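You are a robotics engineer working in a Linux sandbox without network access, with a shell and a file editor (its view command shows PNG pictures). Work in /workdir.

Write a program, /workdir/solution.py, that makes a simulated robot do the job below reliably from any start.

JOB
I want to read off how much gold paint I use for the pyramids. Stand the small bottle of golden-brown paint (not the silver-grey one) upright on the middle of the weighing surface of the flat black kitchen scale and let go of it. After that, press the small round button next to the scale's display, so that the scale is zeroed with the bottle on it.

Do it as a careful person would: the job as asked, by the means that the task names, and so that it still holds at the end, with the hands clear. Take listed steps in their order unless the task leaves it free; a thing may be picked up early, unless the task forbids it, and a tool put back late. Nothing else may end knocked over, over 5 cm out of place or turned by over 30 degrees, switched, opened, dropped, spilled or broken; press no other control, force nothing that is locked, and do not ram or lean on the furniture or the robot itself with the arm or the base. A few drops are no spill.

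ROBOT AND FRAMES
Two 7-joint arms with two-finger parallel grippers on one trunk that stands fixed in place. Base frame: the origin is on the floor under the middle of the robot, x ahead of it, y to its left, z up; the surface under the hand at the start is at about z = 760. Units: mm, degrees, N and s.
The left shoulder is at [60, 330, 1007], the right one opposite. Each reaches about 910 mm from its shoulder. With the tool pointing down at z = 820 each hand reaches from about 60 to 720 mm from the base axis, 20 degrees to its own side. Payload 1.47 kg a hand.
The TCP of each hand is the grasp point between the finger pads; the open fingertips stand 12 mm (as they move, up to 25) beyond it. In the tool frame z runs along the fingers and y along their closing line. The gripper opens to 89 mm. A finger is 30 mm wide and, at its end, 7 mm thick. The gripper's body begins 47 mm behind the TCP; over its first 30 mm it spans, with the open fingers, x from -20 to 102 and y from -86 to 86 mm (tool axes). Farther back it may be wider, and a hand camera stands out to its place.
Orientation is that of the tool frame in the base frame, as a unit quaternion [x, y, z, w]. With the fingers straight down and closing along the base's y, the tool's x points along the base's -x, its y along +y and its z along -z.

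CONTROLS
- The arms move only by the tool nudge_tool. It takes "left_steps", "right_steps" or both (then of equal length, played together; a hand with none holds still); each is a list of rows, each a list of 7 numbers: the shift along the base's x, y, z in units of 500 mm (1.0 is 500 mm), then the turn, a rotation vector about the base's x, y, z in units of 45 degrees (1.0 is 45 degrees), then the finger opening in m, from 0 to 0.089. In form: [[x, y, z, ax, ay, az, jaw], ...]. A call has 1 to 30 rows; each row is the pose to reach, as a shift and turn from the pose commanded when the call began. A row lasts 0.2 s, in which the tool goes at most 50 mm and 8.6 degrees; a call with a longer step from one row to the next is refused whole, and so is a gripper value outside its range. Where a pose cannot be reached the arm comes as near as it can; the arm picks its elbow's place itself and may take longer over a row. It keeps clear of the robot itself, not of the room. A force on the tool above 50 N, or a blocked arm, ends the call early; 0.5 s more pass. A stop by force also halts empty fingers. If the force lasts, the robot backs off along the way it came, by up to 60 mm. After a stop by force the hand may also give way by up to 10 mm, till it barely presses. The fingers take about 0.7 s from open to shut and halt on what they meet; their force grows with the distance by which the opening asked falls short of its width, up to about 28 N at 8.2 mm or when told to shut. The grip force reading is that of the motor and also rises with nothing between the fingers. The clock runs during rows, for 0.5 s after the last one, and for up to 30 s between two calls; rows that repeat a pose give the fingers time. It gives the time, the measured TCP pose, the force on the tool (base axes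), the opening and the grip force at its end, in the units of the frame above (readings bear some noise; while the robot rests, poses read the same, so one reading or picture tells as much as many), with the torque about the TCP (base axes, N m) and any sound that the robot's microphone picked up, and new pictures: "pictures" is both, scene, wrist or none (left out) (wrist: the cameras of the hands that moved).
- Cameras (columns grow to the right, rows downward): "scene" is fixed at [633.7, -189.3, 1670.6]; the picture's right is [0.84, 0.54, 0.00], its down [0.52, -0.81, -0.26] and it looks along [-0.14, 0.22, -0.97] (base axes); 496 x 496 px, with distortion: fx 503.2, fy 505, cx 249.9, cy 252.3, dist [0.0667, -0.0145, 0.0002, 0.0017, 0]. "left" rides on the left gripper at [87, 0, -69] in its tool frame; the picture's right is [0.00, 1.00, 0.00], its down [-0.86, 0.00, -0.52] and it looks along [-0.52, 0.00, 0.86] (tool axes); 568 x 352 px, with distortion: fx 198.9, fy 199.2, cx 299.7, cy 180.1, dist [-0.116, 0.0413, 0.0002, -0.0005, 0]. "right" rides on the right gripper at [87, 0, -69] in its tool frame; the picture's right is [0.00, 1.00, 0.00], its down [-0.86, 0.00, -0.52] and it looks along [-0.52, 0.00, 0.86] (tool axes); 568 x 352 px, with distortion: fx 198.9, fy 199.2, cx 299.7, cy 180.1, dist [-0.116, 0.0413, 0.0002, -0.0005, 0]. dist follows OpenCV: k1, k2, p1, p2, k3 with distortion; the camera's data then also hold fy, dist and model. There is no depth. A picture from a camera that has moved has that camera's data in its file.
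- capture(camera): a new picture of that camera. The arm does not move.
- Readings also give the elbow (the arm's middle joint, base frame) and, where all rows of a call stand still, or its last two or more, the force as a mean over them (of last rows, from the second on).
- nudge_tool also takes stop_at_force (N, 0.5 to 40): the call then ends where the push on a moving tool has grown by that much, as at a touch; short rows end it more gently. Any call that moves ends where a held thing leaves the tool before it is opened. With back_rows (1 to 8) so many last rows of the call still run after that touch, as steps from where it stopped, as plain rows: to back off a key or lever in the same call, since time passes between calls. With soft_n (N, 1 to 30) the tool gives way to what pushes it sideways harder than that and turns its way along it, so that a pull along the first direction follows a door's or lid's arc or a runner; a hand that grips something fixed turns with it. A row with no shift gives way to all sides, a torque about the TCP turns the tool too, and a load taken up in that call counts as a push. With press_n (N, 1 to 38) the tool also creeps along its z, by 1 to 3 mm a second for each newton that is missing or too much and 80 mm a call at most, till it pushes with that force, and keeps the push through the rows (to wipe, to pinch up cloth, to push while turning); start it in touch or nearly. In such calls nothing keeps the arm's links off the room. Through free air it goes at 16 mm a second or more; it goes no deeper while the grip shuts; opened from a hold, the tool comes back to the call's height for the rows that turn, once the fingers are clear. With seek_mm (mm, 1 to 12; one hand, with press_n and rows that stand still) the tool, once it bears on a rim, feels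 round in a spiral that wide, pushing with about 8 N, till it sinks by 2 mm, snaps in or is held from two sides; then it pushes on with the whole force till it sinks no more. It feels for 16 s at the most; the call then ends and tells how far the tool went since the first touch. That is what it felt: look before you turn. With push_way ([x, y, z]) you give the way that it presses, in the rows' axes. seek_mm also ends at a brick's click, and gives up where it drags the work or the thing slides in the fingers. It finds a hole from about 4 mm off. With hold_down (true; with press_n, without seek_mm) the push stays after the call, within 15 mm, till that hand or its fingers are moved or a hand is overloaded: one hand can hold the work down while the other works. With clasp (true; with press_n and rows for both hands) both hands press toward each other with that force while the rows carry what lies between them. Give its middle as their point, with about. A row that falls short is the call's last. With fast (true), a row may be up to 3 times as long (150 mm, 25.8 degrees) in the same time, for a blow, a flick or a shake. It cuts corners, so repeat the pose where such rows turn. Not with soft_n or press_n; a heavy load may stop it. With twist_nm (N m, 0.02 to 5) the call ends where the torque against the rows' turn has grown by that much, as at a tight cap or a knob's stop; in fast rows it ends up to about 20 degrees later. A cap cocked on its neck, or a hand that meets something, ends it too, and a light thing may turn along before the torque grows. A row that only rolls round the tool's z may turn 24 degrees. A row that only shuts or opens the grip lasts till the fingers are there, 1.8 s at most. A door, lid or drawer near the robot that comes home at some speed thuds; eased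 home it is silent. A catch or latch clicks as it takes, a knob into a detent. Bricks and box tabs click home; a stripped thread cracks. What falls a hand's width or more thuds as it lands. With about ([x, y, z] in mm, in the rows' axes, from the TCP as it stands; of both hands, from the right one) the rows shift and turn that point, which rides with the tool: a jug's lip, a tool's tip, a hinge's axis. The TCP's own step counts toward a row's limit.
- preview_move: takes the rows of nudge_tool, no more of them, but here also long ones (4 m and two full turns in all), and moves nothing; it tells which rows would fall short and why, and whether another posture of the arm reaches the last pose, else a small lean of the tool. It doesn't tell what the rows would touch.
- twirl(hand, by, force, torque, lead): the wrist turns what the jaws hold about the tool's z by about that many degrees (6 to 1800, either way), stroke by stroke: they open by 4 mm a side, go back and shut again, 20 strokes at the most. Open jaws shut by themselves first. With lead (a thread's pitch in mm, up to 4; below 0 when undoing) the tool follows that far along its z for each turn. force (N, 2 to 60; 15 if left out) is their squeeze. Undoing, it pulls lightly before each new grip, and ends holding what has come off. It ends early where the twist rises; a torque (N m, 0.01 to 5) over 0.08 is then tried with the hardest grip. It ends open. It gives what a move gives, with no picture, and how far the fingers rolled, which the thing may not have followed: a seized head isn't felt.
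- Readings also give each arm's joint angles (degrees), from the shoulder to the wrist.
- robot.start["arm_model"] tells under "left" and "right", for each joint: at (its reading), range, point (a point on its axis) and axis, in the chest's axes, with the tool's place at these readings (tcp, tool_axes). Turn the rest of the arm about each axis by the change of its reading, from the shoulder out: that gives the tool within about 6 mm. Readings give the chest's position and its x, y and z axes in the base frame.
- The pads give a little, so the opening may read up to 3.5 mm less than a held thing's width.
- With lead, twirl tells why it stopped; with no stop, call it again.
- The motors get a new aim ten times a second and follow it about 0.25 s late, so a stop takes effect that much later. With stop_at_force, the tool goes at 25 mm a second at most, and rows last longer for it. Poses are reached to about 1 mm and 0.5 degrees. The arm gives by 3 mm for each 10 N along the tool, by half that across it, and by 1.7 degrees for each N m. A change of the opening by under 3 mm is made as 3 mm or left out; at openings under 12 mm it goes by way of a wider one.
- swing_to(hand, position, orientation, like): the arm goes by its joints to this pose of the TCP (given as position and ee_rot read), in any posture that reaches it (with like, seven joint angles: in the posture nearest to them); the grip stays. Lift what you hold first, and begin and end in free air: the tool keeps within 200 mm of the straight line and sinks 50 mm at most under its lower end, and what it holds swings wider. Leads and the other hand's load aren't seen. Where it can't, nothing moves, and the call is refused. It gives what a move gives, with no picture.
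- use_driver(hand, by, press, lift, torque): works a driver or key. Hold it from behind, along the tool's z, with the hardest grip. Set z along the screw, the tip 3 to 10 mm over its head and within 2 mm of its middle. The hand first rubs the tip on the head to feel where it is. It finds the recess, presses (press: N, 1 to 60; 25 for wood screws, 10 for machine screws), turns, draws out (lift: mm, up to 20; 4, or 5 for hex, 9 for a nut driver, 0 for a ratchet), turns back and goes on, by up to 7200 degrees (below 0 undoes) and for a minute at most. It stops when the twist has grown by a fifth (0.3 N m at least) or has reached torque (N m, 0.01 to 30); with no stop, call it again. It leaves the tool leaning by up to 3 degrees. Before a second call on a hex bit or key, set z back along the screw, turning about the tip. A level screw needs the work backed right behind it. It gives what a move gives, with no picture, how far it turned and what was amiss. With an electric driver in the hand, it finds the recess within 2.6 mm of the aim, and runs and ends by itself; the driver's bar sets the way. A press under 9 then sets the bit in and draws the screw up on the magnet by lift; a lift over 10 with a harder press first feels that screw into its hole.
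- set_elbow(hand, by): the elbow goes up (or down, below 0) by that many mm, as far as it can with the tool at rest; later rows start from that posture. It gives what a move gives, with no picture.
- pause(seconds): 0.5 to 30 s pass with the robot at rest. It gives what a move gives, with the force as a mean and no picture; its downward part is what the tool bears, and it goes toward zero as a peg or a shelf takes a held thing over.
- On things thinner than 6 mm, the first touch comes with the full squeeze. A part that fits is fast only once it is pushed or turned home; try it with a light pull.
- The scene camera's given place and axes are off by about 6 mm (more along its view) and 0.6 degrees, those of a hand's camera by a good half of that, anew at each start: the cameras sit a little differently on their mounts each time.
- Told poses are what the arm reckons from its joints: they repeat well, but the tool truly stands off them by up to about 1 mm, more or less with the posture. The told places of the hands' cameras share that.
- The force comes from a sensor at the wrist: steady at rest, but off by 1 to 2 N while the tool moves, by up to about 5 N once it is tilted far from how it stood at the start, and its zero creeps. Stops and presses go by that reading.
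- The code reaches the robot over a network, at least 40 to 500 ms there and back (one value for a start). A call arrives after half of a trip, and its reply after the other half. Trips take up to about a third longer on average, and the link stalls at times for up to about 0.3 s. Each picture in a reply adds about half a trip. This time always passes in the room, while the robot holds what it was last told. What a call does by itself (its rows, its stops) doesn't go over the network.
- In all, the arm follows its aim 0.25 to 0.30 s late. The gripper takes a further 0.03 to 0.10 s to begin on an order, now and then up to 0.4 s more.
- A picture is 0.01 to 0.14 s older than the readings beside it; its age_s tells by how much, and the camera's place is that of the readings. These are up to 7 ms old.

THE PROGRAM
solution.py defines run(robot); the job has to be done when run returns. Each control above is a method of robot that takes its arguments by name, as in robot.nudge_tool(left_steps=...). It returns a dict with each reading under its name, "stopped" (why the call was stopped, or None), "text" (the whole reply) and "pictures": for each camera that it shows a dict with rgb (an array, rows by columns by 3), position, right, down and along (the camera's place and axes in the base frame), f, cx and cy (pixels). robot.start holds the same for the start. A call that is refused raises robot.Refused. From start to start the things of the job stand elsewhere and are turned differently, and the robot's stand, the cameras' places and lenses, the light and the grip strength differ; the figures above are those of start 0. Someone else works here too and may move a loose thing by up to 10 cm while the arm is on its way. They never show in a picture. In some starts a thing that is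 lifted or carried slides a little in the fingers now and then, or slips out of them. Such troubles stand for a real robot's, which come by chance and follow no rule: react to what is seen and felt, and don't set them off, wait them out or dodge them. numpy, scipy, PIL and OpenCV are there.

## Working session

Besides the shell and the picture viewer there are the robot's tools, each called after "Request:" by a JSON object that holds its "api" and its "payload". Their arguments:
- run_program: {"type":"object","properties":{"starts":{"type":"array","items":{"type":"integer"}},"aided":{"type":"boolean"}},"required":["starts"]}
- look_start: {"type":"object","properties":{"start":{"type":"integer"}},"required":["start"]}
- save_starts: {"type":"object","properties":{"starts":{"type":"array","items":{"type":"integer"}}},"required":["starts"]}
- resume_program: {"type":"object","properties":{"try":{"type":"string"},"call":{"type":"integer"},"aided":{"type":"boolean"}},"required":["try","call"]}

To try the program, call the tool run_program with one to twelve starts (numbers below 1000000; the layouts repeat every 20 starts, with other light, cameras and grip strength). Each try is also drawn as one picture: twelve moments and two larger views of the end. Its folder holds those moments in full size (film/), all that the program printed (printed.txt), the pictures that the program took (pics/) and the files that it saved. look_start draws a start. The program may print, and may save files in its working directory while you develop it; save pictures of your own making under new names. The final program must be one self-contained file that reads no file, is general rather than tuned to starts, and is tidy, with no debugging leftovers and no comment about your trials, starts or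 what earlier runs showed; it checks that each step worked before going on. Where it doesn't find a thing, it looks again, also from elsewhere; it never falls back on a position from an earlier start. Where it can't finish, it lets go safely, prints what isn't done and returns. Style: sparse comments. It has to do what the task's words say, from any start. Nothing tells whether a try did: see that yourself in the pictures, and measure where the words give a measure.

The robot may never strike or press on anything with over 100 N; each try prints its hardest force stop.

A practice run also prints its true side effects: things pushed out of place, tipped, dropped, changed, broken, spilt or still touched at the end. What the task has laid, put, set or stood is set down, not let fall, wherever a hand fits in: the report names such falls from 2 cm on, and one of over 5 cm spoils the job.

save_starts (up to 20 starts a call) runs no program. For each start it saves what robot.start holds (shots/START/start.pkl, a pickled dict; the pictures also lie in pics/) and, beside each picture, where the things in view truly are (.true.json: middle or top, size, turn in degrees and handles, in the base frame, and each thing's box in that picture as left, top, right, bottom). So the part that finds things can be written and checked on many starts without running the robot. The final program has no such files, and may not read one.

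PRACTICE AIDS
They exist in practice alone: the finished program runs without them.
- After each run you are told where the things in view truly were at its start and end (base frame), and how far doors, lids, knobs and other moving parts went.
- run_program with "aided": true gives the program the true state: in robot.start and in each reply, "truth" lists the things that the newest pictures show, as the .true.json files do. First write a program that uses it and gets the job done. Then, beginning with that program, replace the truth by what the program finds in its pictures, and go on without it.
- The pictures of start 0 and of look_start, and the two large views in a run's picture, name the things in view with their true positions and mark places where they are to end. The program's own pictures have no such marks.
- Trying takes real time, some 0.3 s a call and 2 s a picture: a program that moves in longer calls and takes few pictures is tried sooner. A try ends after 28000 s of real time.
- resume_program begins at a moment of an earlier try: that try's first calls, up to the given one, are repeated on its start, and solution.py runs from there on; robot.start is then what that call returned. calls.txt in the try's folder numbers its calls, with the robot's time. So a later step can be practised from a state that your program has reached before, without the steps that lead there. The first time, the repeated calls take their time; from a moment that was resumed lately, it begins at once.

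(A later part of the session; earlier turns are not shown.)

View /workdir/dev/z.png

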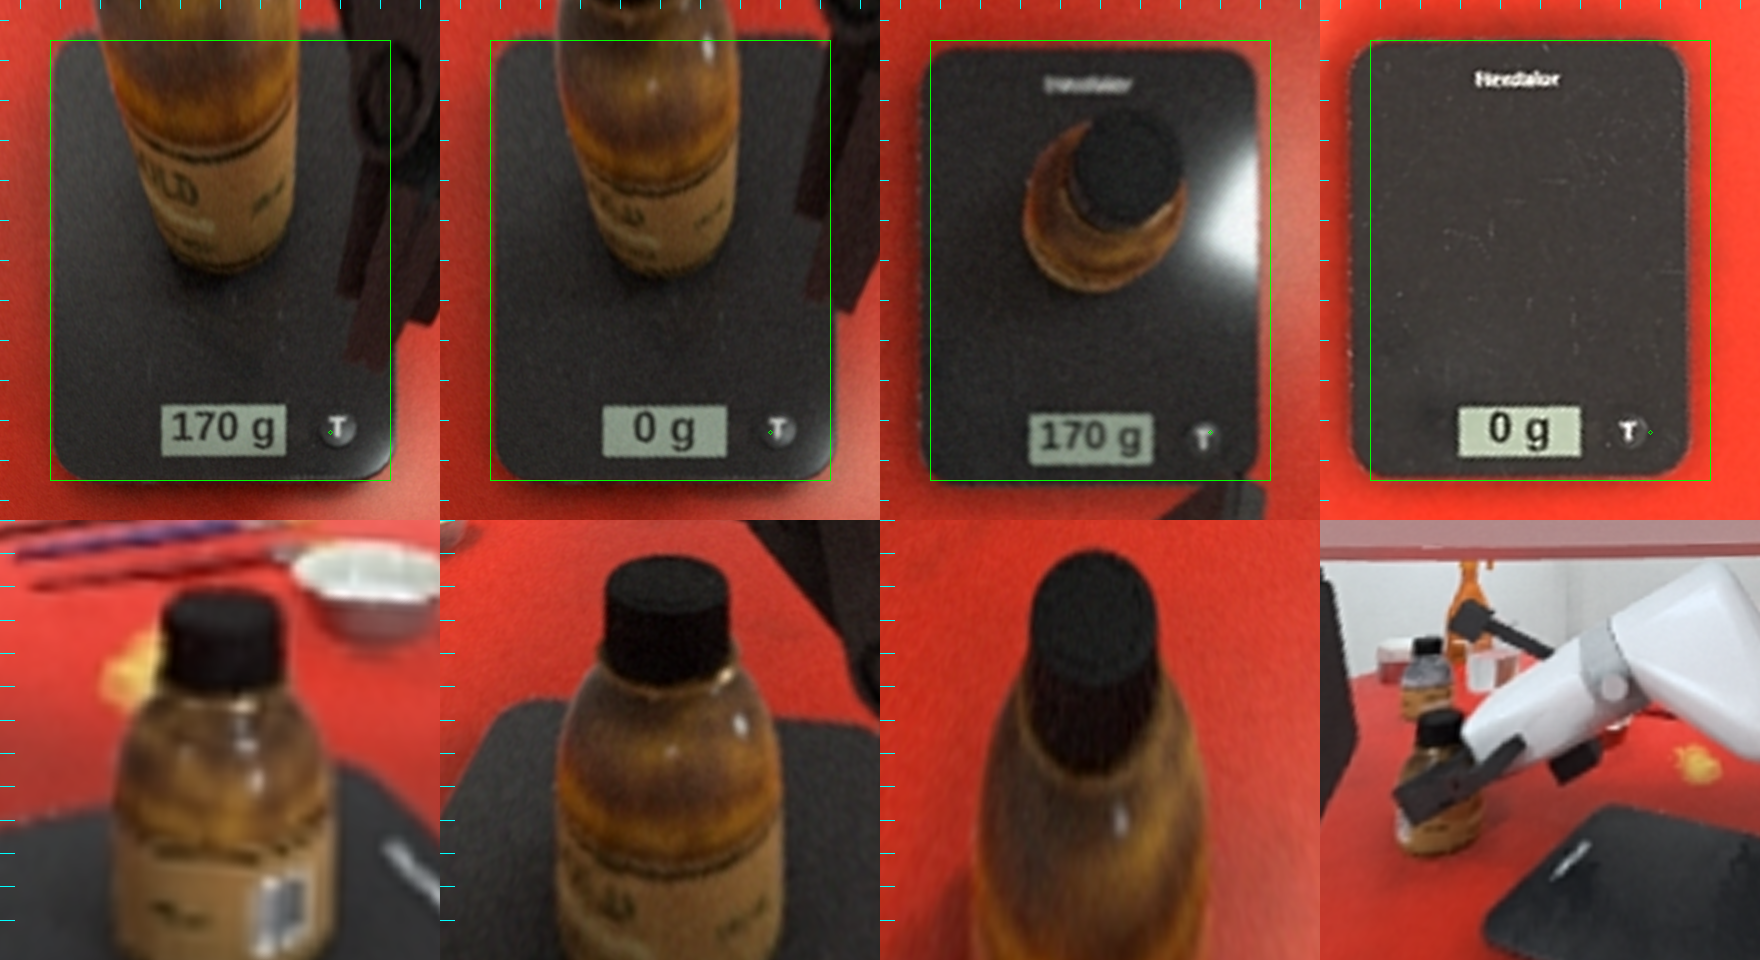

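```bash
cd /workdir; cat > dev/logwrap.py <<'E'


# ---- development harness ----
import pickle as _pk
class _Log:
    def __init__(s, robot):
        s._r=robot; s.start=robot.start; s.Refused=robot.Refused; s.n=0; s.rec=[]; s.T={}
        s._note('start',{},robot.start)
    def _note(s,name,kw,r):
        for t in r.get('truth') or []: s.T[t['name']]=t
        seen={t['name']:t for t in r.get('truth') or []}
        s.rec.append(dict(n=s.n,name=name,kw=kw,reply={k:v for k,v in r.items() if k!='truth'},truth=seen))
        h='left' if ('left_steps' in kw or kw.get('hand')=='left' or kw.get('camera')=='left') else 'right'
        msg=f"[{s.n}] {name} {h if name!='capture' else kw['camera']}"
        if h+'_position' in r: msg+=f" t={r['time']} p={r[h+'_position']} F={r[h+'_wrist_force']} w={r[h+'_width']} g={r[h+'_grip_force']}"
        if 'heard' in r: msg+=f" HEARD {r['heard']}"
        if r.get('stopped'): msg+=' STOP '+r['stopped'][:130]
        b=seen.get('gold paint bottle'); k=seen.get('kitchen scale')
        if b: msg+=f" | B {b['centre']} tilt {b['tilt']}"
        if k: msg+=f" | S {k['centre'][:2]} {k['yaw']}"
        print(msg)
    def __getattr__(s,name):
        f=getattr(s._r,name)
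        def g(**kw):
            s.n+=1
            try: r=f(**kw)
            except s.Refused as e:
                print(f'[{s.n}] {name} REFUSED',e); raise
            s._note(name,kw,r); return r
        return g
_run=run
def run(robot):
    L=_Log(robot)
    try: _run(L)
    finally: _pk.dump(L.rec,open('rec.pkl','wb'))
E
cat > dev/aided.py <<'E'
import numpy as np
from scipy.spatial.transform import Rotation as Rot

def tool(yaw, pitch):
    y,p=np.radians([yaw,pitch])
    z=np.array([np.cos(y)*np.cos(p),np.sin(y)*np.cos(p),-np.sin(p)])
    x=np.array([np.cos(y)*np.sin(p),np.sin(y)*np.sin(p),np.cos(p)])
    return np.c_[x,np.cross(z,x),z]
FLIP=np.diag([-1.,-1,1])
def run(robot):
    S={'r':robot.start}; T=robot.T
    def pose(h): return np.array(S['r'][h+'_position']),Rot.from_quat(S['r'][h+'_ee_rot']).as_matrix()
    def move(h,p,R,jaw,step=30,**kw):
        p0,R0=pose(h); d=p-p0; w=Rot.from_matrix(R@R0.T).as_rotvec(degrees=True)
        n=int(max(1,np.ceil(np.linalg.norm(d)/step),np.ceil(np.linalg.norm(w)/8)))
        rows=[[*(d*k/n/500),*(w*k/n/45),jaw] for k in range(1,n+1)]
        S['r']=robot.nudge_tool(**{h+'_steps':rows},**kw); return S['r']
    def swing(h,p,R,like=None):
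        kw={'like':like} if like is not None else {}
        S['r']=robot.swing_to(hand=h,position=p.tolist(),orientation=Rot.from_matrix(R).as_quat().tolist(),**kw)
    cap=lambda c: robot.capture(camera=c)
    B=lambda: np.array(T['gold paint bottle']['centre'])
    G=lambda: np.array(T['kitchen scale pan']['top'])
    b=B(); g=G()
    H='left' if b[1]>0 else 'right'; O='right' if H=='left' else 'left'; sg=1 if H=='left' else -1
    sh=np.array([60,330*sg,1007.])
    bear=lambda p: np.degrees(np.arctan2(*(p-sh)[1::-1]))
    swing(O,np.array([g[0]-90,g[1]-sg*260,1000.]),tool(sg*60,75)@FLIP); cap(O)
    def over():
        g=G(); R=tool(bear(g),45); return np.r_[g[:2]-90*R[:2,2]/np.linalg.norm(R[:2,2]),1000],R
    p,R=over(); swing(H,p,R,like=[-bear(g)*sg,10,0,130,0,0,0]); cap(H); cap('scene')
    for att in range(4):
        for d in (130,65,0):
            for _ in range(3):
                b=B(); R=tool(bear(b),30); P=np.r_[b[:2],b[2]+5]
                move(H,P-R[:,2]*d,R,.089,pictures='wrist',**({'stop_at_force':8} if d==0 else {}))
                if np.linalg.norm(B()-b)<4: break
        if T['gold paint bottle']['tilt']>5: print('TILTED'); return
        move(H,P,R,.054)
        r=move(H,np.r_[P[:2],852],R,.054,step=15,pictures='wrist'); cap(O)
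        if r[H+'_width']>58:
            g=G(); R=tool(bear(g),30); r=move(H,np.r_[g[:2],852],R,.054,step=25,pictures='both'); cap(O)
        if r[H+'_width']>58:
            g=G(); r=move(H,np.r_[g[:2],820],R,.054,step=3,stop_at_force=3,pictures='wrist')
        ok=r[H+'_width']>58
        p,R=pose(H)
        move(H,p,R,.089,pictures='wrist')
        move(H,p-R[:,2]*100,R,.089,pictures='both'); cap(O)
        p,R=over(); move(H,p,R,.089,pictures='wrist')
        if np.linalg.norm((B()-G())[:2])<8: break
    btn=np.array(T['kitchen scale tare button']['handles'][0])
    R3=tool(-10*sg,90)@FLIP
    swing(H,btn+[0,0,200],R3)
    move(H,btn+[0,0,110],R3,0.0,pictures='wrist')
    move(H,btn+[0,0,35],R3,0.0)
    move(H,btn+[0,0,14],R3,0.0,step=2,stop_at_force=10)
    move(H,btn+[0,0,110],R3,0.0,pictures='both')
E
cat dev/aided.py dev/logwrap.py > solution.py
```

```text
(no output)
```

Request:
{"api": "run_program", "payload": {"starts": [1,2,4,7,9,12,16,17,18,19], "aided": true}}

```text
start 1: the program ran to its end; ended at 45 s after 23 calls; force stops 0; side effects: none; picture: runs/003_start1/film.png
truly, at the start (base frame, mm): gold paint bottle middle [892.0, 86.0, 807.0], turned 22.0 degrees; kitchen scale pan top [578.0, 100.0, 778.0], turned -90.0 degrees; kitchen scale tare button middle [474.0, 45.0, 779.0], slid to -0.0 (shut 0.0, open 2.0); kitchen scale middle [560.0, 100.0, 769.0], turned -90.0 degrees; folded gold pyramid middle [724.0, -192.0, 792.0], its own corners [[847.0, -200.0, 767.0], [847.0, -191.0, 767.0], [661.0, -82.0, 762.0], [655.0, -298.0, 762.0]], 73% lying open; top silver blank middle [778.0, -189.0, 764.0], its own corners [[676.0, -51.0, 764.0], [622.0, -260.0, 761.0], [834.0, -314.0, 767.0], [892.0, -109.0, 766.0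]], 100% lying open; gold pyramid blank middle [785.0, -199.0, 763.0], its own corners [[650.0, -79.0, 762.0], [652.0, -292.0, 762.0], [863.0, -315.0, 764.0], [884.0, -101.0, 765.0]], 100% lying open; gold pyramid blank middle [784.0, -203.0, 761.0], its own corners [[654.0, -82.0, 761.0], [646.0, -302.0, 761.0], [865.0, -320.0, 762.0], [884.0, -99.0, 762.0]], 100% lying open; silver pyramid blank middle [785.0, -206.0, 761.0], its own corners [[653.0, -84.0, 760.0], [649.0, -306.0, 760.0], [862.0, -322.0, 762.0], [889.0, -104.0, 761.0]], 100% lying open; silver pyramid blank middle [787.0, -203.0, 762.0], its own corners [[658.0, -82.0, 761.0], [642.0, -295.0, 762.0], [869.0, -318.0, 764.0], [891.0, -107.0, 764.0]], 100% lying open; silver pyramid blank middle [788.0, -205.0, 762.0], its own corners [[656.0, -84.0, 761.0], [648.0, -299.0, 761.0], [868.0, -320.0, 763.0], [892.0, -107.0, 763.0]], 100% lying open
truly, at the end (base frame, mm): gold paint bottle middle [579.0, 100.0, 825.0], turned 14.0 degrees; kitchen scale pan top [578.0, 100.0, 778.0], turned -90.0 degrees; kitchen scale tare button middle [474.0, 45.0, 779.0], slid to -0.0 (shut 0.0, open 2.0); gold paint cap middle [579.0, 100.0, 867.0], turned 14.0 degrees; kitchen scale middle [560.0, 100.0, 769.0], turned -90.0 degrees; folded gold pyramid middle [724.0, -192.0, 792.0], its own corners [[847.0, -200.0, 767.0], [847.0, -191.0, 767.0], [661.0, -82.0, 762.0], [655.0, -298.0, 762.0]], 73% lying open; top silver blank middle [778.0, -189.0, 764.0], its own corners [[676.0, -51.0, 764.0], [622.0, -260.0, 761.0], [834.0, -314.0, 767.0], [892.0, -109.0, 766.0]], 100% lying open; gold pyramid blank middle [785.0, -199.0, 763.0], its own corners [[650.0, -79.0, 762.0], [652.0, -292.0, 762.0], [863.0, -315.0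, 764.0], [884.0, -101.0, 765.0]], 100% lying open; gold pyramid blank middle [784.0, -203.0, 761.0], its own corners [[654.0, -82.0, 761.0], [646.0, -302.0, 761.0], [865.0, -320.0, 762.0], [884.0, -99.0, 762.0]], 100% lying open; silver pyramid blank middle [785.0, -206.0, 761.0], its own corners [[653.0, -84.0, 760.0], [649.0, -306.0, 760.0], [862.0, -322.0, 762.0], [889.0, -104.0, 761.0]], 100% lying open; silver pyramid blank middle [787.0, -203.0, 762.0], its own corners [[658.0, -82.0, 761.0], [642.0, -295.0, 762.0], [869.0, -318.0, 764.0], [891.0, -107.0, 764.0]], 100% lying open; silver pyramid blank middle [788.0, -205.0, 762.0], its own corners [[656.0, -84.0, 761.0], [648.0, -299.0, 761.0], [868.0, -320.0, 763.0], [892.0, -107.0, 763.0]], 100% lying open; dish of silver paint middle [760.0, 330.0, 774.0], turned -90.0 degrees
truly, parts that move: kitchen scale tare button slides from 0 (shut) to 2 (open) mm: -0 at the start, -0 to 1.5 on the way, -0 at the end
p=[783.7, 118.3, 876.2] F=[-0.1, 1.4, -0.2] w=88.8 g=0.0 | B [892.0, 86.0, 807.0] tilt 0 | S [560.0, 100.0] -90.0
[7] nudge_tool left t=14.9 p=[838.3, 101.9, 845.4] F=[0.2, 1.3, -0.1] w=88.8 g=0.1 | B [892.0, 86.0, 807.0] tilt 0 | S [560.0, 100.0] -90.0
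[8] nudge_tool left t=18.3 p=[892.1, 85.6, 812.5] F=[0.2, 1.4, 0.2] w=88.8 g=0.0 | B [892.0, 86.0, 807.0] tilt 0
[9] nudge_tool left t=19.3 p=[891.9, 85.4, 812.2] F=[0.1, 1.1, 1.6] w=64.1 g=27.3 | B [892.0, 85.0, 807.0] tilt 0
[10] nudge_tool left t=21.5 p=[891.8, 86.3, 851.5] F=[-0.1, 1.2, -2.0] w=64.1 g=27.0 | B [892.0, 86.0, 847.0] tilt 0
[11] capture right | B [892.0, 86.0, 847.0] tilt 0
[12] nudge_tool left t=26.0 p=[578.2, 99.7, 851.7] F=[0.1, 0.9, -1.5] w=64.1 g=26.3 | B [578.0, 99.0, 847.0] tilt 0 | S [560.0, 100.0] -90.0
[13] capture right | B [579.0, 99.0, 846.0] tilt 0 | S [560.0, 100.0] -90.0
[14] nudge_tool left t=29.1 p=[578.6, 100.3, 829.9] F=[0.0, 1.0, 0.0] w=64.1 g=27.3 STOP stopped in row 10 (left hand): the force on the tool changed by as much as was asked; the commanded pose now lies on the row's lin | B [579.0, 100.0, 825.0] tilt 0 | S [560.0, 100.0] -90.0
[15] nudge_tool left t=30.6 p=[578.6, 100.3, 829.9] F=[-0.1, 1.2, 0.1] w=88.3 g=0.1 | B [579.0, 100.0, 825.0] tilt 0 | S [560.0, 100.0] -90.0
[16] nudge_tool left t=32.2 p=[498.7, 134.8, 879.7] F=[0.2, 1.3, -0.8] w=88.3 g=0.1 | B [579.0, 100.0, 825.0] tilt 0 | S [560.0, 100.0] -90.0
[17] capture right | B [579.0, 100.0, 825.0] tilt 0 | S [560.0, 100.0] -90.0
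[18] nudge_tool left t=34.4 p=[495.5, 136.2, 1000.0] F=[-0.1, 0.9, -0.4] w=88.3 g=0.1 | B [579.0, 100.0, 825.0] tilt 0 | S [560.0, 100.0] -90.0
[19] swing_to left t=38.0 p=[474.5, 44.8, 981.2] F=[-0.4, 0.4, 0.2] w=88.3 g=0.0 | B [579.0, 100.0, 825.0] tilt 0 | S [560.0, 100.0] -90.0
[20] nudge_tool left t=39.6 p=[473.2, 44.9, 891.1] F=[0.1, 0.0, 0.3] w=0.0 g=22.7 | B [579.0, 100.0, 825.0] tilt 0 | S [560.0, 100.0] -90.0
[21] nudge_tool left t=41.0 p=[475.1, 44.9, 815.3] F=[-0.2, 0.5, 0.1] w=0.0 g=22.8 | B [579.0, 100.0, 825.0] tilt 0 | S [560.0, 100.0] -90.0
[22] nudge_tool left t=43.8 p=[474.4, 45.2, 803.1] F=[-0.7, 1.0, 2.1] w=0.0 g=22.2 HEARD click STOP stopped in row 11 (left hand): the force on the tool changed by as much as was asked; the commanded pose now lies on the row's lin | B [579.0, 100.0, 825.0] tilt 0 | S [560.0, 100.0] -90.0
[23] nudge_tool left t=45.2 p=[472.7, 45.7, 889.9] F=[-0.1, 0.3, -0.1] w=0.0 g=22.5 | B [579.0, 100.0, 825.0] tilt 0 | S [560.0, 100.0] -90.0

start 2: the program ran to its end; ended at 43 s after 23 calls; force stops 0; side effects: none; picture: runs/003_start2/film.png
truly, at the start (base frame, mm): gold paint bottle middle [943.0, 293.0, 807.0], turned -143.0 degrees; kitchen scale pan top [578.0, 300.0, 778.0], turned -90.0 degrees; kitchen scale tare button middle [474.0, 245.0, 779.0], slid to -0.0 (shut 0.0, open 2.0); folded gold pyramid middle [724.0, 8.0, 792.0], its own corners [[847.0, 0.0, 767.0], [847.0, 9.0, 767.0], [661.0, 118.0, 762.0], [655.0, -98.0, 762.0]], 73% lying open; kitchen scale middle [560.0, 300.0, 769.0], turned -90.0 degrees; top silver blank middle [778.0, 11.0, 764.0], its own corners [[676.0, 149.0, 764.0], [622.0, -60.0, 761.0], [835.0, -113.0, 767.0], [892.0, 91.0, 766.0]], 100% lying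 open; gold pyramid blank middle [785.0, 1.0, 763.0], its own corners [[650.0, 121.0, 762.0], [652.0, -92.0, 762.0], [863.0, -115.0, 764.0], [884.0, 99.0, 765.0]], 100% lying open; gold pyramid blank middle [784.0, -3.0, 761.0], its own corners [[654.0, 118.0, 761.0], [646.0, -102.0, 761.0], [865.0, -119.0, 762.0], [884.0, 101.0, 762.0]], 100% lying open; silver pyramid blank middle [785.0, -6.0, 761.0], its own corners [[653.0, 116.0, 760.0], [649.0, -105.0, 760.0], [862.0, -122.0, 762.0], [889.0, 96.0, 761.0]], 100% lying open; silver pyramid blank middle [787.0, -3.0, 762.0], its own corners [[658.0, 118.0, 761.0], [642.0, -95.0, 762.0], [869.0, -118.0, 764.0], [891.0, 93.0, 764.0]], 100% lying open; silver pyramid blank middle [788.0, -5.0, 762.0], its own corners [[656.0, 116.0, 761.0], [648.0, -99.0, 761.0], [868.0, -120.0, 763.0], [892.0, 93.0, 763.0]], 100% lying open; wide flat brush middle [701.0, 630.0, 767.0], turned 2.0 degrees; dish of silver paint middle [760.0, 530.0, 774.0], turned -90.0 degrees; medium flat brush middle [706.0, 689.0, 766.0], turned -2.0 degrees
truly, at the end (base frame, mm): gold paint bottle middle [579.0, 300.0, 825.0], turned -144.0 degrees; kitchen scale pan top [578.0, 300.0, 778.0], turned -90.0 degrees; kitchen scale tare button middle [474.0, 245.0, 779.0], slid to -0.0 (shut 0.0, open 2.0); gold paint cap middle [579.0, 300.0, 867.0], turned -144.0 degrees; kitchen scale middle [560.0, 300.0, 769.0], turned -90.0 degrees; folded gold pyramid middle [724.0, 8.0, 792.0], its own corners [[847.0, 0.0, 767.0], [847.0, 9.0, 767.0], [661.0, 118.0, 762.0], [655.0, -98.0, 762.0]], 73% lying open; top silver blank middle [778.0, 11.0, 764.0], its own corners [[676.0, 149.0, 764.0], [622.0, -60.0, 761.0], [835.0, -113.0, 767.0], [892.0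, 91.0, 766.0]], 100% lying open; gold pyramid blank middle [785.0, 1.0, 763.0], its own corners [[650.0, 121.0, 762.0], [652.0, -92.0, 762.0], [863.0, -115.0, 764.0], [884.0, 99.0, 765.0]], 100% lying open; gold pyramid blank middle [784.0, -3.0, 761.0], its own corners [[654.0, 118.0, 761.0], [646.0, -102.0, 761.0], [865.0, -119.0, 762.0], [884.0, 101.0, 762.0]], 100% lying open; silver pyramid blank middle [785.0, -6.0, 761.0], its own corners [[653.0, 116.0, 760.0], [649.0, -105.0, 760.0], [862.0, -122.0, 762.0], [889.0, 96.0, 761.0]], 100% lying open; silver pyramid blank middle [787.0, -3.0, 762.0], its own corners [[658.0, 118.0, 761.0], [642.0, -95.0, 762.0], [869.0, -118.0, 764.0], [891.0, 93.0, 764.0]], 100% lying open; silver pyramid blank middle [788.0, -5.0, 762.0], its own corners [[656.0, 116.0, 761.0], [648.0, -99.0, 761.0], [868.0, -120.0, 763.0], [892.0, 93.0, 763.0]], 100% lying open; dish of silver paint middle [760.0, 530.0, 774.0], turned -90.0 degrees
truly, parts that move: kitchen scale tare button slides from 0 (shut) to 2 (open) mm: -0 at the start, -0 to 1.6 on the way, -0 at the end
14.0 p=[830.2, 297.1, 876.8] F=[0.1, -0.1, 0.1] w=88.7 g=0.0 | B [943.0, 293.0, 807.0] tilt 0 | S [560.0, 300.0] -90.0
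[7] nudge_tool left t=15.3 p=[887.4, 295.1, 845.5] F=[0.1, -0.6, 0.6] w=88.7 g=0.0 | B [943.0, 293.0, 807.0] tilt 0
[8] nudge_tool left t=18.6 p=[942.5, 294.5, 812.1] F=[0.3, -0.4, 0.3] w=88.7 g=0.2 | B [943.0, 293.0, 807.0] tilt 0
[9] nudge_tool left t=19.4 p=[943.0, 292.8, 812.4] F=[0.5, 0.5, 2.1] w=63.9 g=27.0 | B [944.0, 293.0, 807.0] tilt 0
[10] nudge_tool left t=20.8 p=[942.6, 292.6, 850.5] F=[0.3, -0.4, -1.7] w=63.9 g=26.3 | B [943.0, 293.0, 845.0] tilt 0
[11] capture right | B [943.0, 292.0, 845.0] tilt 0
[12] nudge_tool left t=24.6 p=[578.4, 299.9, 852.6] F=[0.4, -0.4, -1.5] w=63.9 g=27.2 | B [579.0, 300.0, 847.0] tilt 0 | S [560.0, 300.0] -90.0
[13] capture right | B [579.0, 300.0, 847.0] tilt 0 | S [560.0, 300.0] -90.0
[14] nudge_tool left t=27.5 p=[578.6, 300.0, 830.4] F=[0.0, -0.2, -0.2] w=63.9 g=27.3 STOP stopped in row 10 (left hand): the force on the tool changed by as much as was asked; the commanded pose now lies on the row's lin | B [579.0, 300.0, 825.0] tilt 0 | S [560.0, 300.0] -90.0
[15] nudge_tool left t=28.6 p=[578.6, 300.0, 830.3] F=[0.0, -0.4, 0.1] w=88.4 g=0.1 | B [579.0, 300.0, 825.0] tilt 0 | S [560.0, 300.0] -90.0
[16] nudge_tool left t=30.1 p=[491.4, 304.7, 880.7] F=[0.3, -0.5, 0.1] w=88.4 g=0.1 | B [579.0, 300.0, 825.0] tilt 0 | S [560.0, 300.0] -90.0
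[17] capture right | B [579.0, 300.0, 825.0] tilt 0 | S [560.0, 300.0] -90.0
[18] nudge_tool left t=31.9 p=[488.0, 305.1, 999.4] F=[0.2, -0.5, 0.0] w=88.4 g=0.1 | B [579.0, 300.0, 825.0] tilt 0 | S [560.0, 300.0] -90.0
[19] swing_to left t=35.9 p=[473.9, 244.4, 980.7] F=[-0.1, -0.2, 0.2] w=88.4 g=0.0 | B [579.0, 300.0, 825.0] tilt 0 | S [560.0, 300.0] -90.0
[20] nudge_tool left t=37.1 p=[474.1, 245.9, 890.6] F=[-0.2, -0.2, 0.1] w=0.0 g=22.1 | B [579.0, 300.0, 825.0] tilt 0 | S [560.0, 300.0] -90.0
[21] nudge_tool left t=38.4 p=[474.1, 244.8, 816.5] F=[0.1, -0.5, 0.0] w=0.0 g=22.6 | B [579.0, 300.0, 825.0] tilt 0 | S [560.0, 300.0] -90.0
[22] nudge_tool left t=41.2 p=[474.3, 244.9, 803.4] F=[0.1, 0.0, 2.3] w=0.0 g=22.1 HEARD click STOP stopped in row 11 (left hand): the force on the tool changed by as much as was asked; the commanded pose now lies on the row's lin | B [579.0, 300.0, 825.0] tilt 0 | S [560.0, 300.0] -90.0
[23] nudge_tool left t=42.5 p=[473.4, 245.1, 890.5] F=[-0.3, -0.1, 0.3] w=0.0 g=22.8 | B [579.0, 300.0, 825.0] tilt 0 | S [560.0, 300.0] -90.0

start 4: the program ran to its end; ended at 49 s after 23 calls; force stops 0; side effects: none; picture: runs/003_start4/film.png
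truly, at the start (base frame, mm): gold paint bottle middle [760.0, 93.0, 807.0], turned -166.0 degrees; kitchen scale pan top [578.0, 50.0, 778.0], turned -90.0 degrees; kitchen scale tare button middle [474.0, -5.0, 779.0], slid to -0.0 (shut 0.0, open 2.0); kitchen scale middle [560.0, 50.0, 769.0], turned -90.0 degrees; folded gold pyramid middle [724.0, -242.0, 792.0], its own corners [[847.0, -250.0, 767.0], [847.0, -241.0, 767.0], [661.0, -132.0, 762.0], [655.0, -348.0, 762.0]], 73% lying open; gold paint cap middle [760.0, 93.0, 849.0], turned -166.0 degrees
truly, at the end (base frame, mm): gold paint bottle middle [580.0, 50.0, 825.0], turned -175.0 degrees; kitchen scale pan top [578.0, 50.0, 778.0], turned -90.0 degrees; kitchen scale tare button middle [474.0, -5.0, 779.0], slid to -0.0 (shut 0.0, open 2.0); gold paint cap middle [580.0, 50.0, 867.0], turned -175.0 degrees; kitchen scale middle [560.0, 50.0, 769.0], turned -90.0 degrees; folded gold pyramid middle [724.0, -242.0, 792.0], its own corners [[847.0, -250.0, 767.0], [847.0, -241.0, 767.0], [661.0, -132.0, 762.0], [655.0, -348.0, 762.0]], 73% lying open; top silver blank middle [778.0, -239.0, 764.0], its own corners [[676.0, -101.0, 764.0], [622.0, -310.0, 761.0], [835.0, -363.0, 767.0], [892.0, -159.0, 766.0]], 100% lying open; gold pyramid blank middle [785.0, -249.0, 763.0], its own corners [[650.0, -129.0, 762.0], [652.0, -342.0, 762.0], [863.0, -365.0, 764.0], [884.0, -151.0, 765.0]], 100% lying open; gold pyramid blank middle [784.0, -253.0, 761.0], its own corners [[654.0, -132.0, 761.0], [646.0, -352.0, 761.0], [865.0, -369.0, 762.0], [884.0, -149.0, 762.0]], 100% lying open; silver pyramid blank middle [785.0, -256.0, 761.0], its own corners [[653.0, -134.0, 760.0], [649.0, -355.0,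 760.0], [862.0, -372.0, 762.0], [889.0, -154.0, 761.0]], 100% lying open; silver pyramid blank middle [787.0, -253.0, 762.0], its own corners [[658.0, -132.0, 761.0], [642.0, -345.0, 762.0], [869.0, -368.0, 764.0], [891.0, -157.0, 764.0]], 100% lying open; silver pyramid blank middle [788.0, -255.0, 762.0], its own corners [[656.0, -134.0, 761.0], [648.0, -349.0, 761.0], [868.0, -370.0, 763.0], [892.0, -157.0, 763.0]], 100% lying open; dish of silver paint middle [760.0, 280.0, 774.0], turned -90.0 degrees
truly, parts that move: kitchen scale tare button slides from 0 (shut) to 2 (open) mm: -0 at the start, -0 to 1.6 on the way, -0 at the end
0] tilt 0 | S [560.0, 50.0] -90.0
[7] nudge_tool left t=15.7 p=[706.4, 110.8, 843.6] F=[-1.5, 1.9, -1.9] w=88.7 g=0.0 | B [760.0, 93.0, 807.0] tilt 0 | S [560.0, 50.0] -90.0
[8] nudge_tool left t=19.4 p=[759.9, 93.1, 813.4] F=[-1.8, 2.2, -1.2] w=88.7 g=0.1 | B [760.0, 93.0, 807.0] tilt 0 | S [560.0, 50.0] -90.0
[9] nudge_tool left t=21.2 p=[759.7, 92.6, 812.9] F=[-2.0, 2.3, 1.1] w=63.5 g=22.7 | B [761.0, 94.0, 807.0] tilt 0 | S [560.0, 50.0] -90.0
[10] nudge_tool left t=23.1 p=[760.0, 93.8, 851.1] F=[-2.0, 1.8, -2.9] w=63.5 g=22.7 | B [761.0, 95.0, 845.0] tilt 0 | S [560.0, 50.0] -90.0
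[11] capture right | B [761.0, 95.0, 845.0] tilt 0 | S [560.0, 50.0] -90.0
[12] nudge_tool left t=26.4 p=[577.7, 50.1, 851.5] F=[-1.1, 2.0, -3.1] w=63.5 g=22.7 | B [579.0, 51.0, 846.0] tilt 0 | S [560.0, 50.0] -90.0
[13] capture right | B [579.0, 51.0, 845.0] tilt 0 | S [560.0, 50.0] -90.0
[14] nudge_tool left t=30.2 p=[578.5, 49.2, 831.0] F=[-1.4, 1.6, -1.7] w=63.5 g=22.5 STOP stopped in row 10 (left hand): the force on the tool changed by as much as was asked; the commanded pose now lies on the row's lin | B [580.0, 50.0, 825.0] tilt 0 | S [560.0, 50.0] -90.0
[15] nudge_tool left t=31.7 p=[578.5, 49.2, 831.0] F=[-1.6, 1.7, -1.5] w=88.7 g=0.1 | B [580.0, 50.0, 825.0] tilt 0 | S [560.0, 50.0] -90.0
[16] nudge_tool left t=33.6 p=[501.4, 90.5, 880.9] F=[-1.5, 1.6, -1.6] w=88.7 g=0.0 | B [580.0, 50.0, 825.0] tilt 0 | S [560.0, 50.0] -90.0
[17] capture right | B [580.0, 50.0, 825.0] tilt 0 | S [560.0, 50.0] -90.0
[18] nudge_tool left t=36.3 p=[498.4, 92.6, 999.5] F=[-1.5, 1.5, -1.2] w=88.7 g=0.1 | B [580.0, 50.0, 825.0] tilt 0 | S [560.0, 50.0] -90.0
[19] swing_to left t=40.2 p=[474.0, -5.2, 981.2] F=[-0.1, 0.1, -0.4] w=88.7 g=0.2 | B [580.0, 50.0, 825.0] tilt 0 | S [560.0, 50.0] -90.0
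[20] nudge_tool left t=42.1 p=[474.2, -5.0, 890.6] F=[-0.1, 0.1, -0.1] w=0.0 g=19.2 | B [580.0, 50.0, 825.0] tilt 0 | S [560.0, 50.0] -90.0
[21] nudge_tool left t=43.8 p=[473.5, -5.4, 815.6] F=[0.1, -0.2, -0.1] w=0.0 g=19.5 | B [580.0, 50.0, 825.0] tilt 0 | S [560.0, 50.0] -90.0
[22] nudge_tool left t=46.9 p=[474.1, -5.1, 803.2] F=[-0.1, 0.3, 2.0] w=0.0 g=17.8 HEARD click STOP stopped in row 11 (left hand): the force on the tool changed by as much as was asked; the commanded pose now lies on the row's lin | B [580.0, 50.0, 825.0] tilt 0 | S [560.0, 50.0] -90.0
[23] nudge_tool left t=48.5 p=[474.0, -4.7, 890.4] F=[0.3, 0.4, -0.4] w=0.0 g=19.6 | B [580.0, 50.0, 825.0] tilt 0 | S [560.0, 50.0] -90.0

start 7: the program ran to its end; ended at 41 s after 23 calls; force stops 0; side effects: none; picture: runs/003_start7/film.png
truly, at the start (base frame, mm): gold paint bottle middle [862.0, 133.0, 807.0], turned -103.0 degrees; kitchen scale pan top [578.0, 0.0, 778.0], turned -90.0 degrees; kitchen scale tare button middle [474.0, -55.0, 779.0], slid to -0.0 (shut 0.0, open 2.0); kitchen scale middle [560.0, 0.0, 769.0], turned -90.0 degrees; wide flat brush middle [701.0, 330.0, 767.0], turned 2.0 degrees; dish of silver paint middle [760.0, 230.0, 774.0], turned -90.0 degrees; folded gold pyramid middle [724.0, -292.0, 792.0], its own corners [[847.0, -300.0, 767.0], [847.0, -291.0, 767.0], [661.0, -182.0, 762.0], [655.0, -398.0, 762.0]], 73% lying open; medium flat brush middle [706.0, 389.0, 766.0], turned -2.0 degrees; narrow flat brush middle [696.0, 443.0, 766.0], turned 4.0 degrees; gold paint cap middle [862.0, 133.0, 849.0], turned -103.0 degrees
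truly, at the end (base frame, mm): gold paint bottle middle [578.0, -1.0, 825.0], turned -121.0 degrees; kitchen scale pan top [578.0, 0.0, 778.0], turned -90.0 degrees; kitchen scale tare button middle [474.0, -55.0, 779.0], slid to -0.0 (shut 0.0, open 2.0); gold paint cap middle [578.0, -1.0, 867.0], turned -121.0 degrees; kitchen scale middle [560.0, 0.0, 769.0], turned -90.0 degrees; folded gold pyramid middle [724.0, -292.0, 792.0], its own corners [[847.0, -300.0, 767.0], [847.0, -291.0, 767.0], [661.0, -182.0, 762.0], [655.0, -398.0, 762.0]], 73% lying open; top silver blank middle [777.0, -289.0, 764.0], its own corners [[676.0, -151.0, 764.0], [622.0, -360.0, 761.0], [834.0, -414.0, 767.0], [892.0, -209.0, 766.0]], 100% lying open; gold pyramid blank middle [785.0, -299.0, 763.0], its own corners [[650.0, -179.0, 762.0], [652.0, -392.0, 762.0], [863.0, -415.0, 764.0], [884.0, -201.0, 765.0]], 100% lying open; gold pyramid blank middle [784.0, -303.0, 761.0], its own corners [[654.0, -182.0, 761.0], [646.0, -402.0, 761.0], [865.0, -420.0, 762.0], [884.0, -199.0, 762.0]], 100% lying open; silver pyramid blank middle [785.0, -306.0, 761.0], its own corners [[653.0, -184.0, 760.0], [649.0, -406.0, 760.0], [862.0, -422.0, 762.0], [889.0, -204.0, 761.0]], 100% lying open; silver pyramid blank middle [787.0, -303.0, 762.0], its own corners [[658.0, -182.0, 761.0], [642.0, -395.0, 762.0], [869.0, -418.0, 764.0], [891.0, -207.0, 764.0]], 100% lying open; silver pyramid blank middle [788.0, -305.0, 762.0], its own corners [[656.0, -184.0, 761.0], [648.0, -399.0, 761.0], [868.0, -420.0, 763.0], [892.0, -207.0, 763.0]], 100% lying open; dish of silver paint middle [760.0, 230.0, 774.0], turned -90.0 degrees
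truly, parts that move: kitchen scale tare button slides from 0 (shut) to 2 (open) mm: -0 at the start, -0 to 1.6 on the way, -0 at the end
_tool left t=12.7 p=[753.5, 159.4, 876.5] F=[-0.7, -0.1, 0.0] w=88.8 g=0.1 | B [862.0, 133.0, 807.0] tilt 0 | S [560.0, 0.0] -90.0
[7] nudge_tool left t=14.1 p=[806.4, 147.0, 844.4] F=[-0.4, -0.2, 0.0] w=88.8 g=0.0 | B [862.0, 133.0, 807.0] tilt 0 | S [560.0, 0.0] -90.0
[8] nudge_tool left t=17.4 p=[862.6, 133.3, 812.1] F=[-0.3, 0.1, -0.5] w=88.8 g=0.1 | B [862.0, 133.0, 807.0] tilt 0
[9] nudge_tool left t=18.8 p=[861.7, 132.8, 812.0] F=[-0.3, 0.2, -0.1] w=64.0 g=26.9 | B [861.0, 133.0, 807.0] tilt 0
[10] nudge_tool left t=20.2 p=[862.0, 132.7, 851.6] F=[-0.8, 0.3, -1.8] w=64.0 g=26.9 | B [862.0, 133.0, 847.0] tilt 0
[11] capture right | B [862.0, 133.0, 847.0] tilt 0
[12] nudge_tool left t=23.6 p=[578.0, 0.6, 852.5] F=[-0.3, 0.3, -2.1] w=64.0 g=27.3 | B [578.0, 1.0, 848.0] tilt 0 | S [560.0, 0.0] -90.0
[13] capture right | B [578.0, 1.0, 848.0] tilt 0 | S [560.0, 0.0] -90.0
[14] nudge_tool left t=26.3 p=[578.6, -1.1, 830.0] F=[0.0, 0.3, -0.5] w=64.0 g=26.6 STOP stopped in row 10 (left hand): the force on the tool changed by as much as was asked; the commanded pose now lies on the row's lin | B [579.0, -1.0, 825.0] tilt 0 | S [560.0, 0.0] -90.0
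[15] nudge_tool left t=27.4 p=[578.7, -0.0, 830.3] F=[-0.1, 0.1, -0.1] w=88.4 g=0.0 | B [578.0, -1.0, 825.0] tilt 0 | S [560.0, 0.0] -90.0
[16] nudge_tool left t=28.9 p=[504.3, 45.1, 878.7] F=[-0.1, -0.1, -0.1] w=88.4 g=0.1 | B [578.0, -1.0, 825.0] tilt 0 | S [560.0, 0.0] -90.0
[17] capture right | B [578.0, -1.0, 825.0] tilt 0 | S [560.0, 0.0] -90.0
[18] nudge_tool left t=31.1 p=[502.6, 48.3, 1000.5] F=[-0.5, 0.0, 0.1] w=88.4 g=0.1 | B [578.0, -1.0, 825.0] tilt 0 | S [560.0, 0.0] -90.0
[19] swing_to left t=34.0 p=[474.1, -54.9, 981.4] F=[-0.4, -0.1, -0.3] w=88.4 g=0.0 | B [578.0, -1.0, 825.0] tilt 0 | S [560.0, 0.0] -90.0
[20] nudge_tool left t=35.4 p=[474.1, -55.0, 890.5] F=[-0.7, 0.4, -0.1] w=0.0 g=20.0 | B [578.0, -1.0, 825.0] tilt 0 | S [560.0, 0.0] -90.0
[21] nudge_tool left t=36.8 p=[473.5, -54.8, 816.0] F=[-0.2, 0.3, 0.0] w=0.0 g=19.6 | B [578.0, -1.0, 825.0] tilt 0 | S [560.0, 0.0] -90.0
[22] nudge_tool left t=39.7 p=[473.9, -55.8, 803.3] F=[-0.2, 0.3, 2.2] w=0.0 g=22.1 HEARD click STOP stopped in row 11 (left hand): the force on the tool changed by as much as was asked; the commanded pose now lies on the row's lin | B [578.0, -1.0, 825.0] tilt 0 | S [560.0, 0.0] -90.0
[23] nudge_tool left t=41.0 p=[473.8, -54.9, 890.8] F=[-0.7, 0.1, -0.3] w=0.0 g=20.3 | B [578.0, -1.0, 825.0] tilt 0 | S [560.0, 0.0] -90.0

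start 9: the program ran to its end; ended at 53 s after 35 calls; force stops 0; side effects: none; picture: runs/003_start9/film.png
truly, at the start (base frame, mm): gold paint bottle middle [818.0, 21.0, 807.0], turned 82.0 degrees; kitchen scale pan top [628.0, 0.0, 778.0], turned -90.0 degrees; kitchen scale tare button middle [524.0, -55.0, 779.0], slid to -0.0 (shut 0.0, open 2.0); kitchen scale middle [610.0, 0.0, 769.0], turned -90.0 degrees; folded gold pyramid middle [774.0, -292.0, 792.0], its own corners [[897.0, -300.0, 767.0], [897.0, -291.0, 767.0], [711.0, -182.0, 762.0], [705.0, -398.0, 762.0]], 73% lying open; gold paint cap middle [818.0, 21.0, 849.0], turned 82.0 degrees
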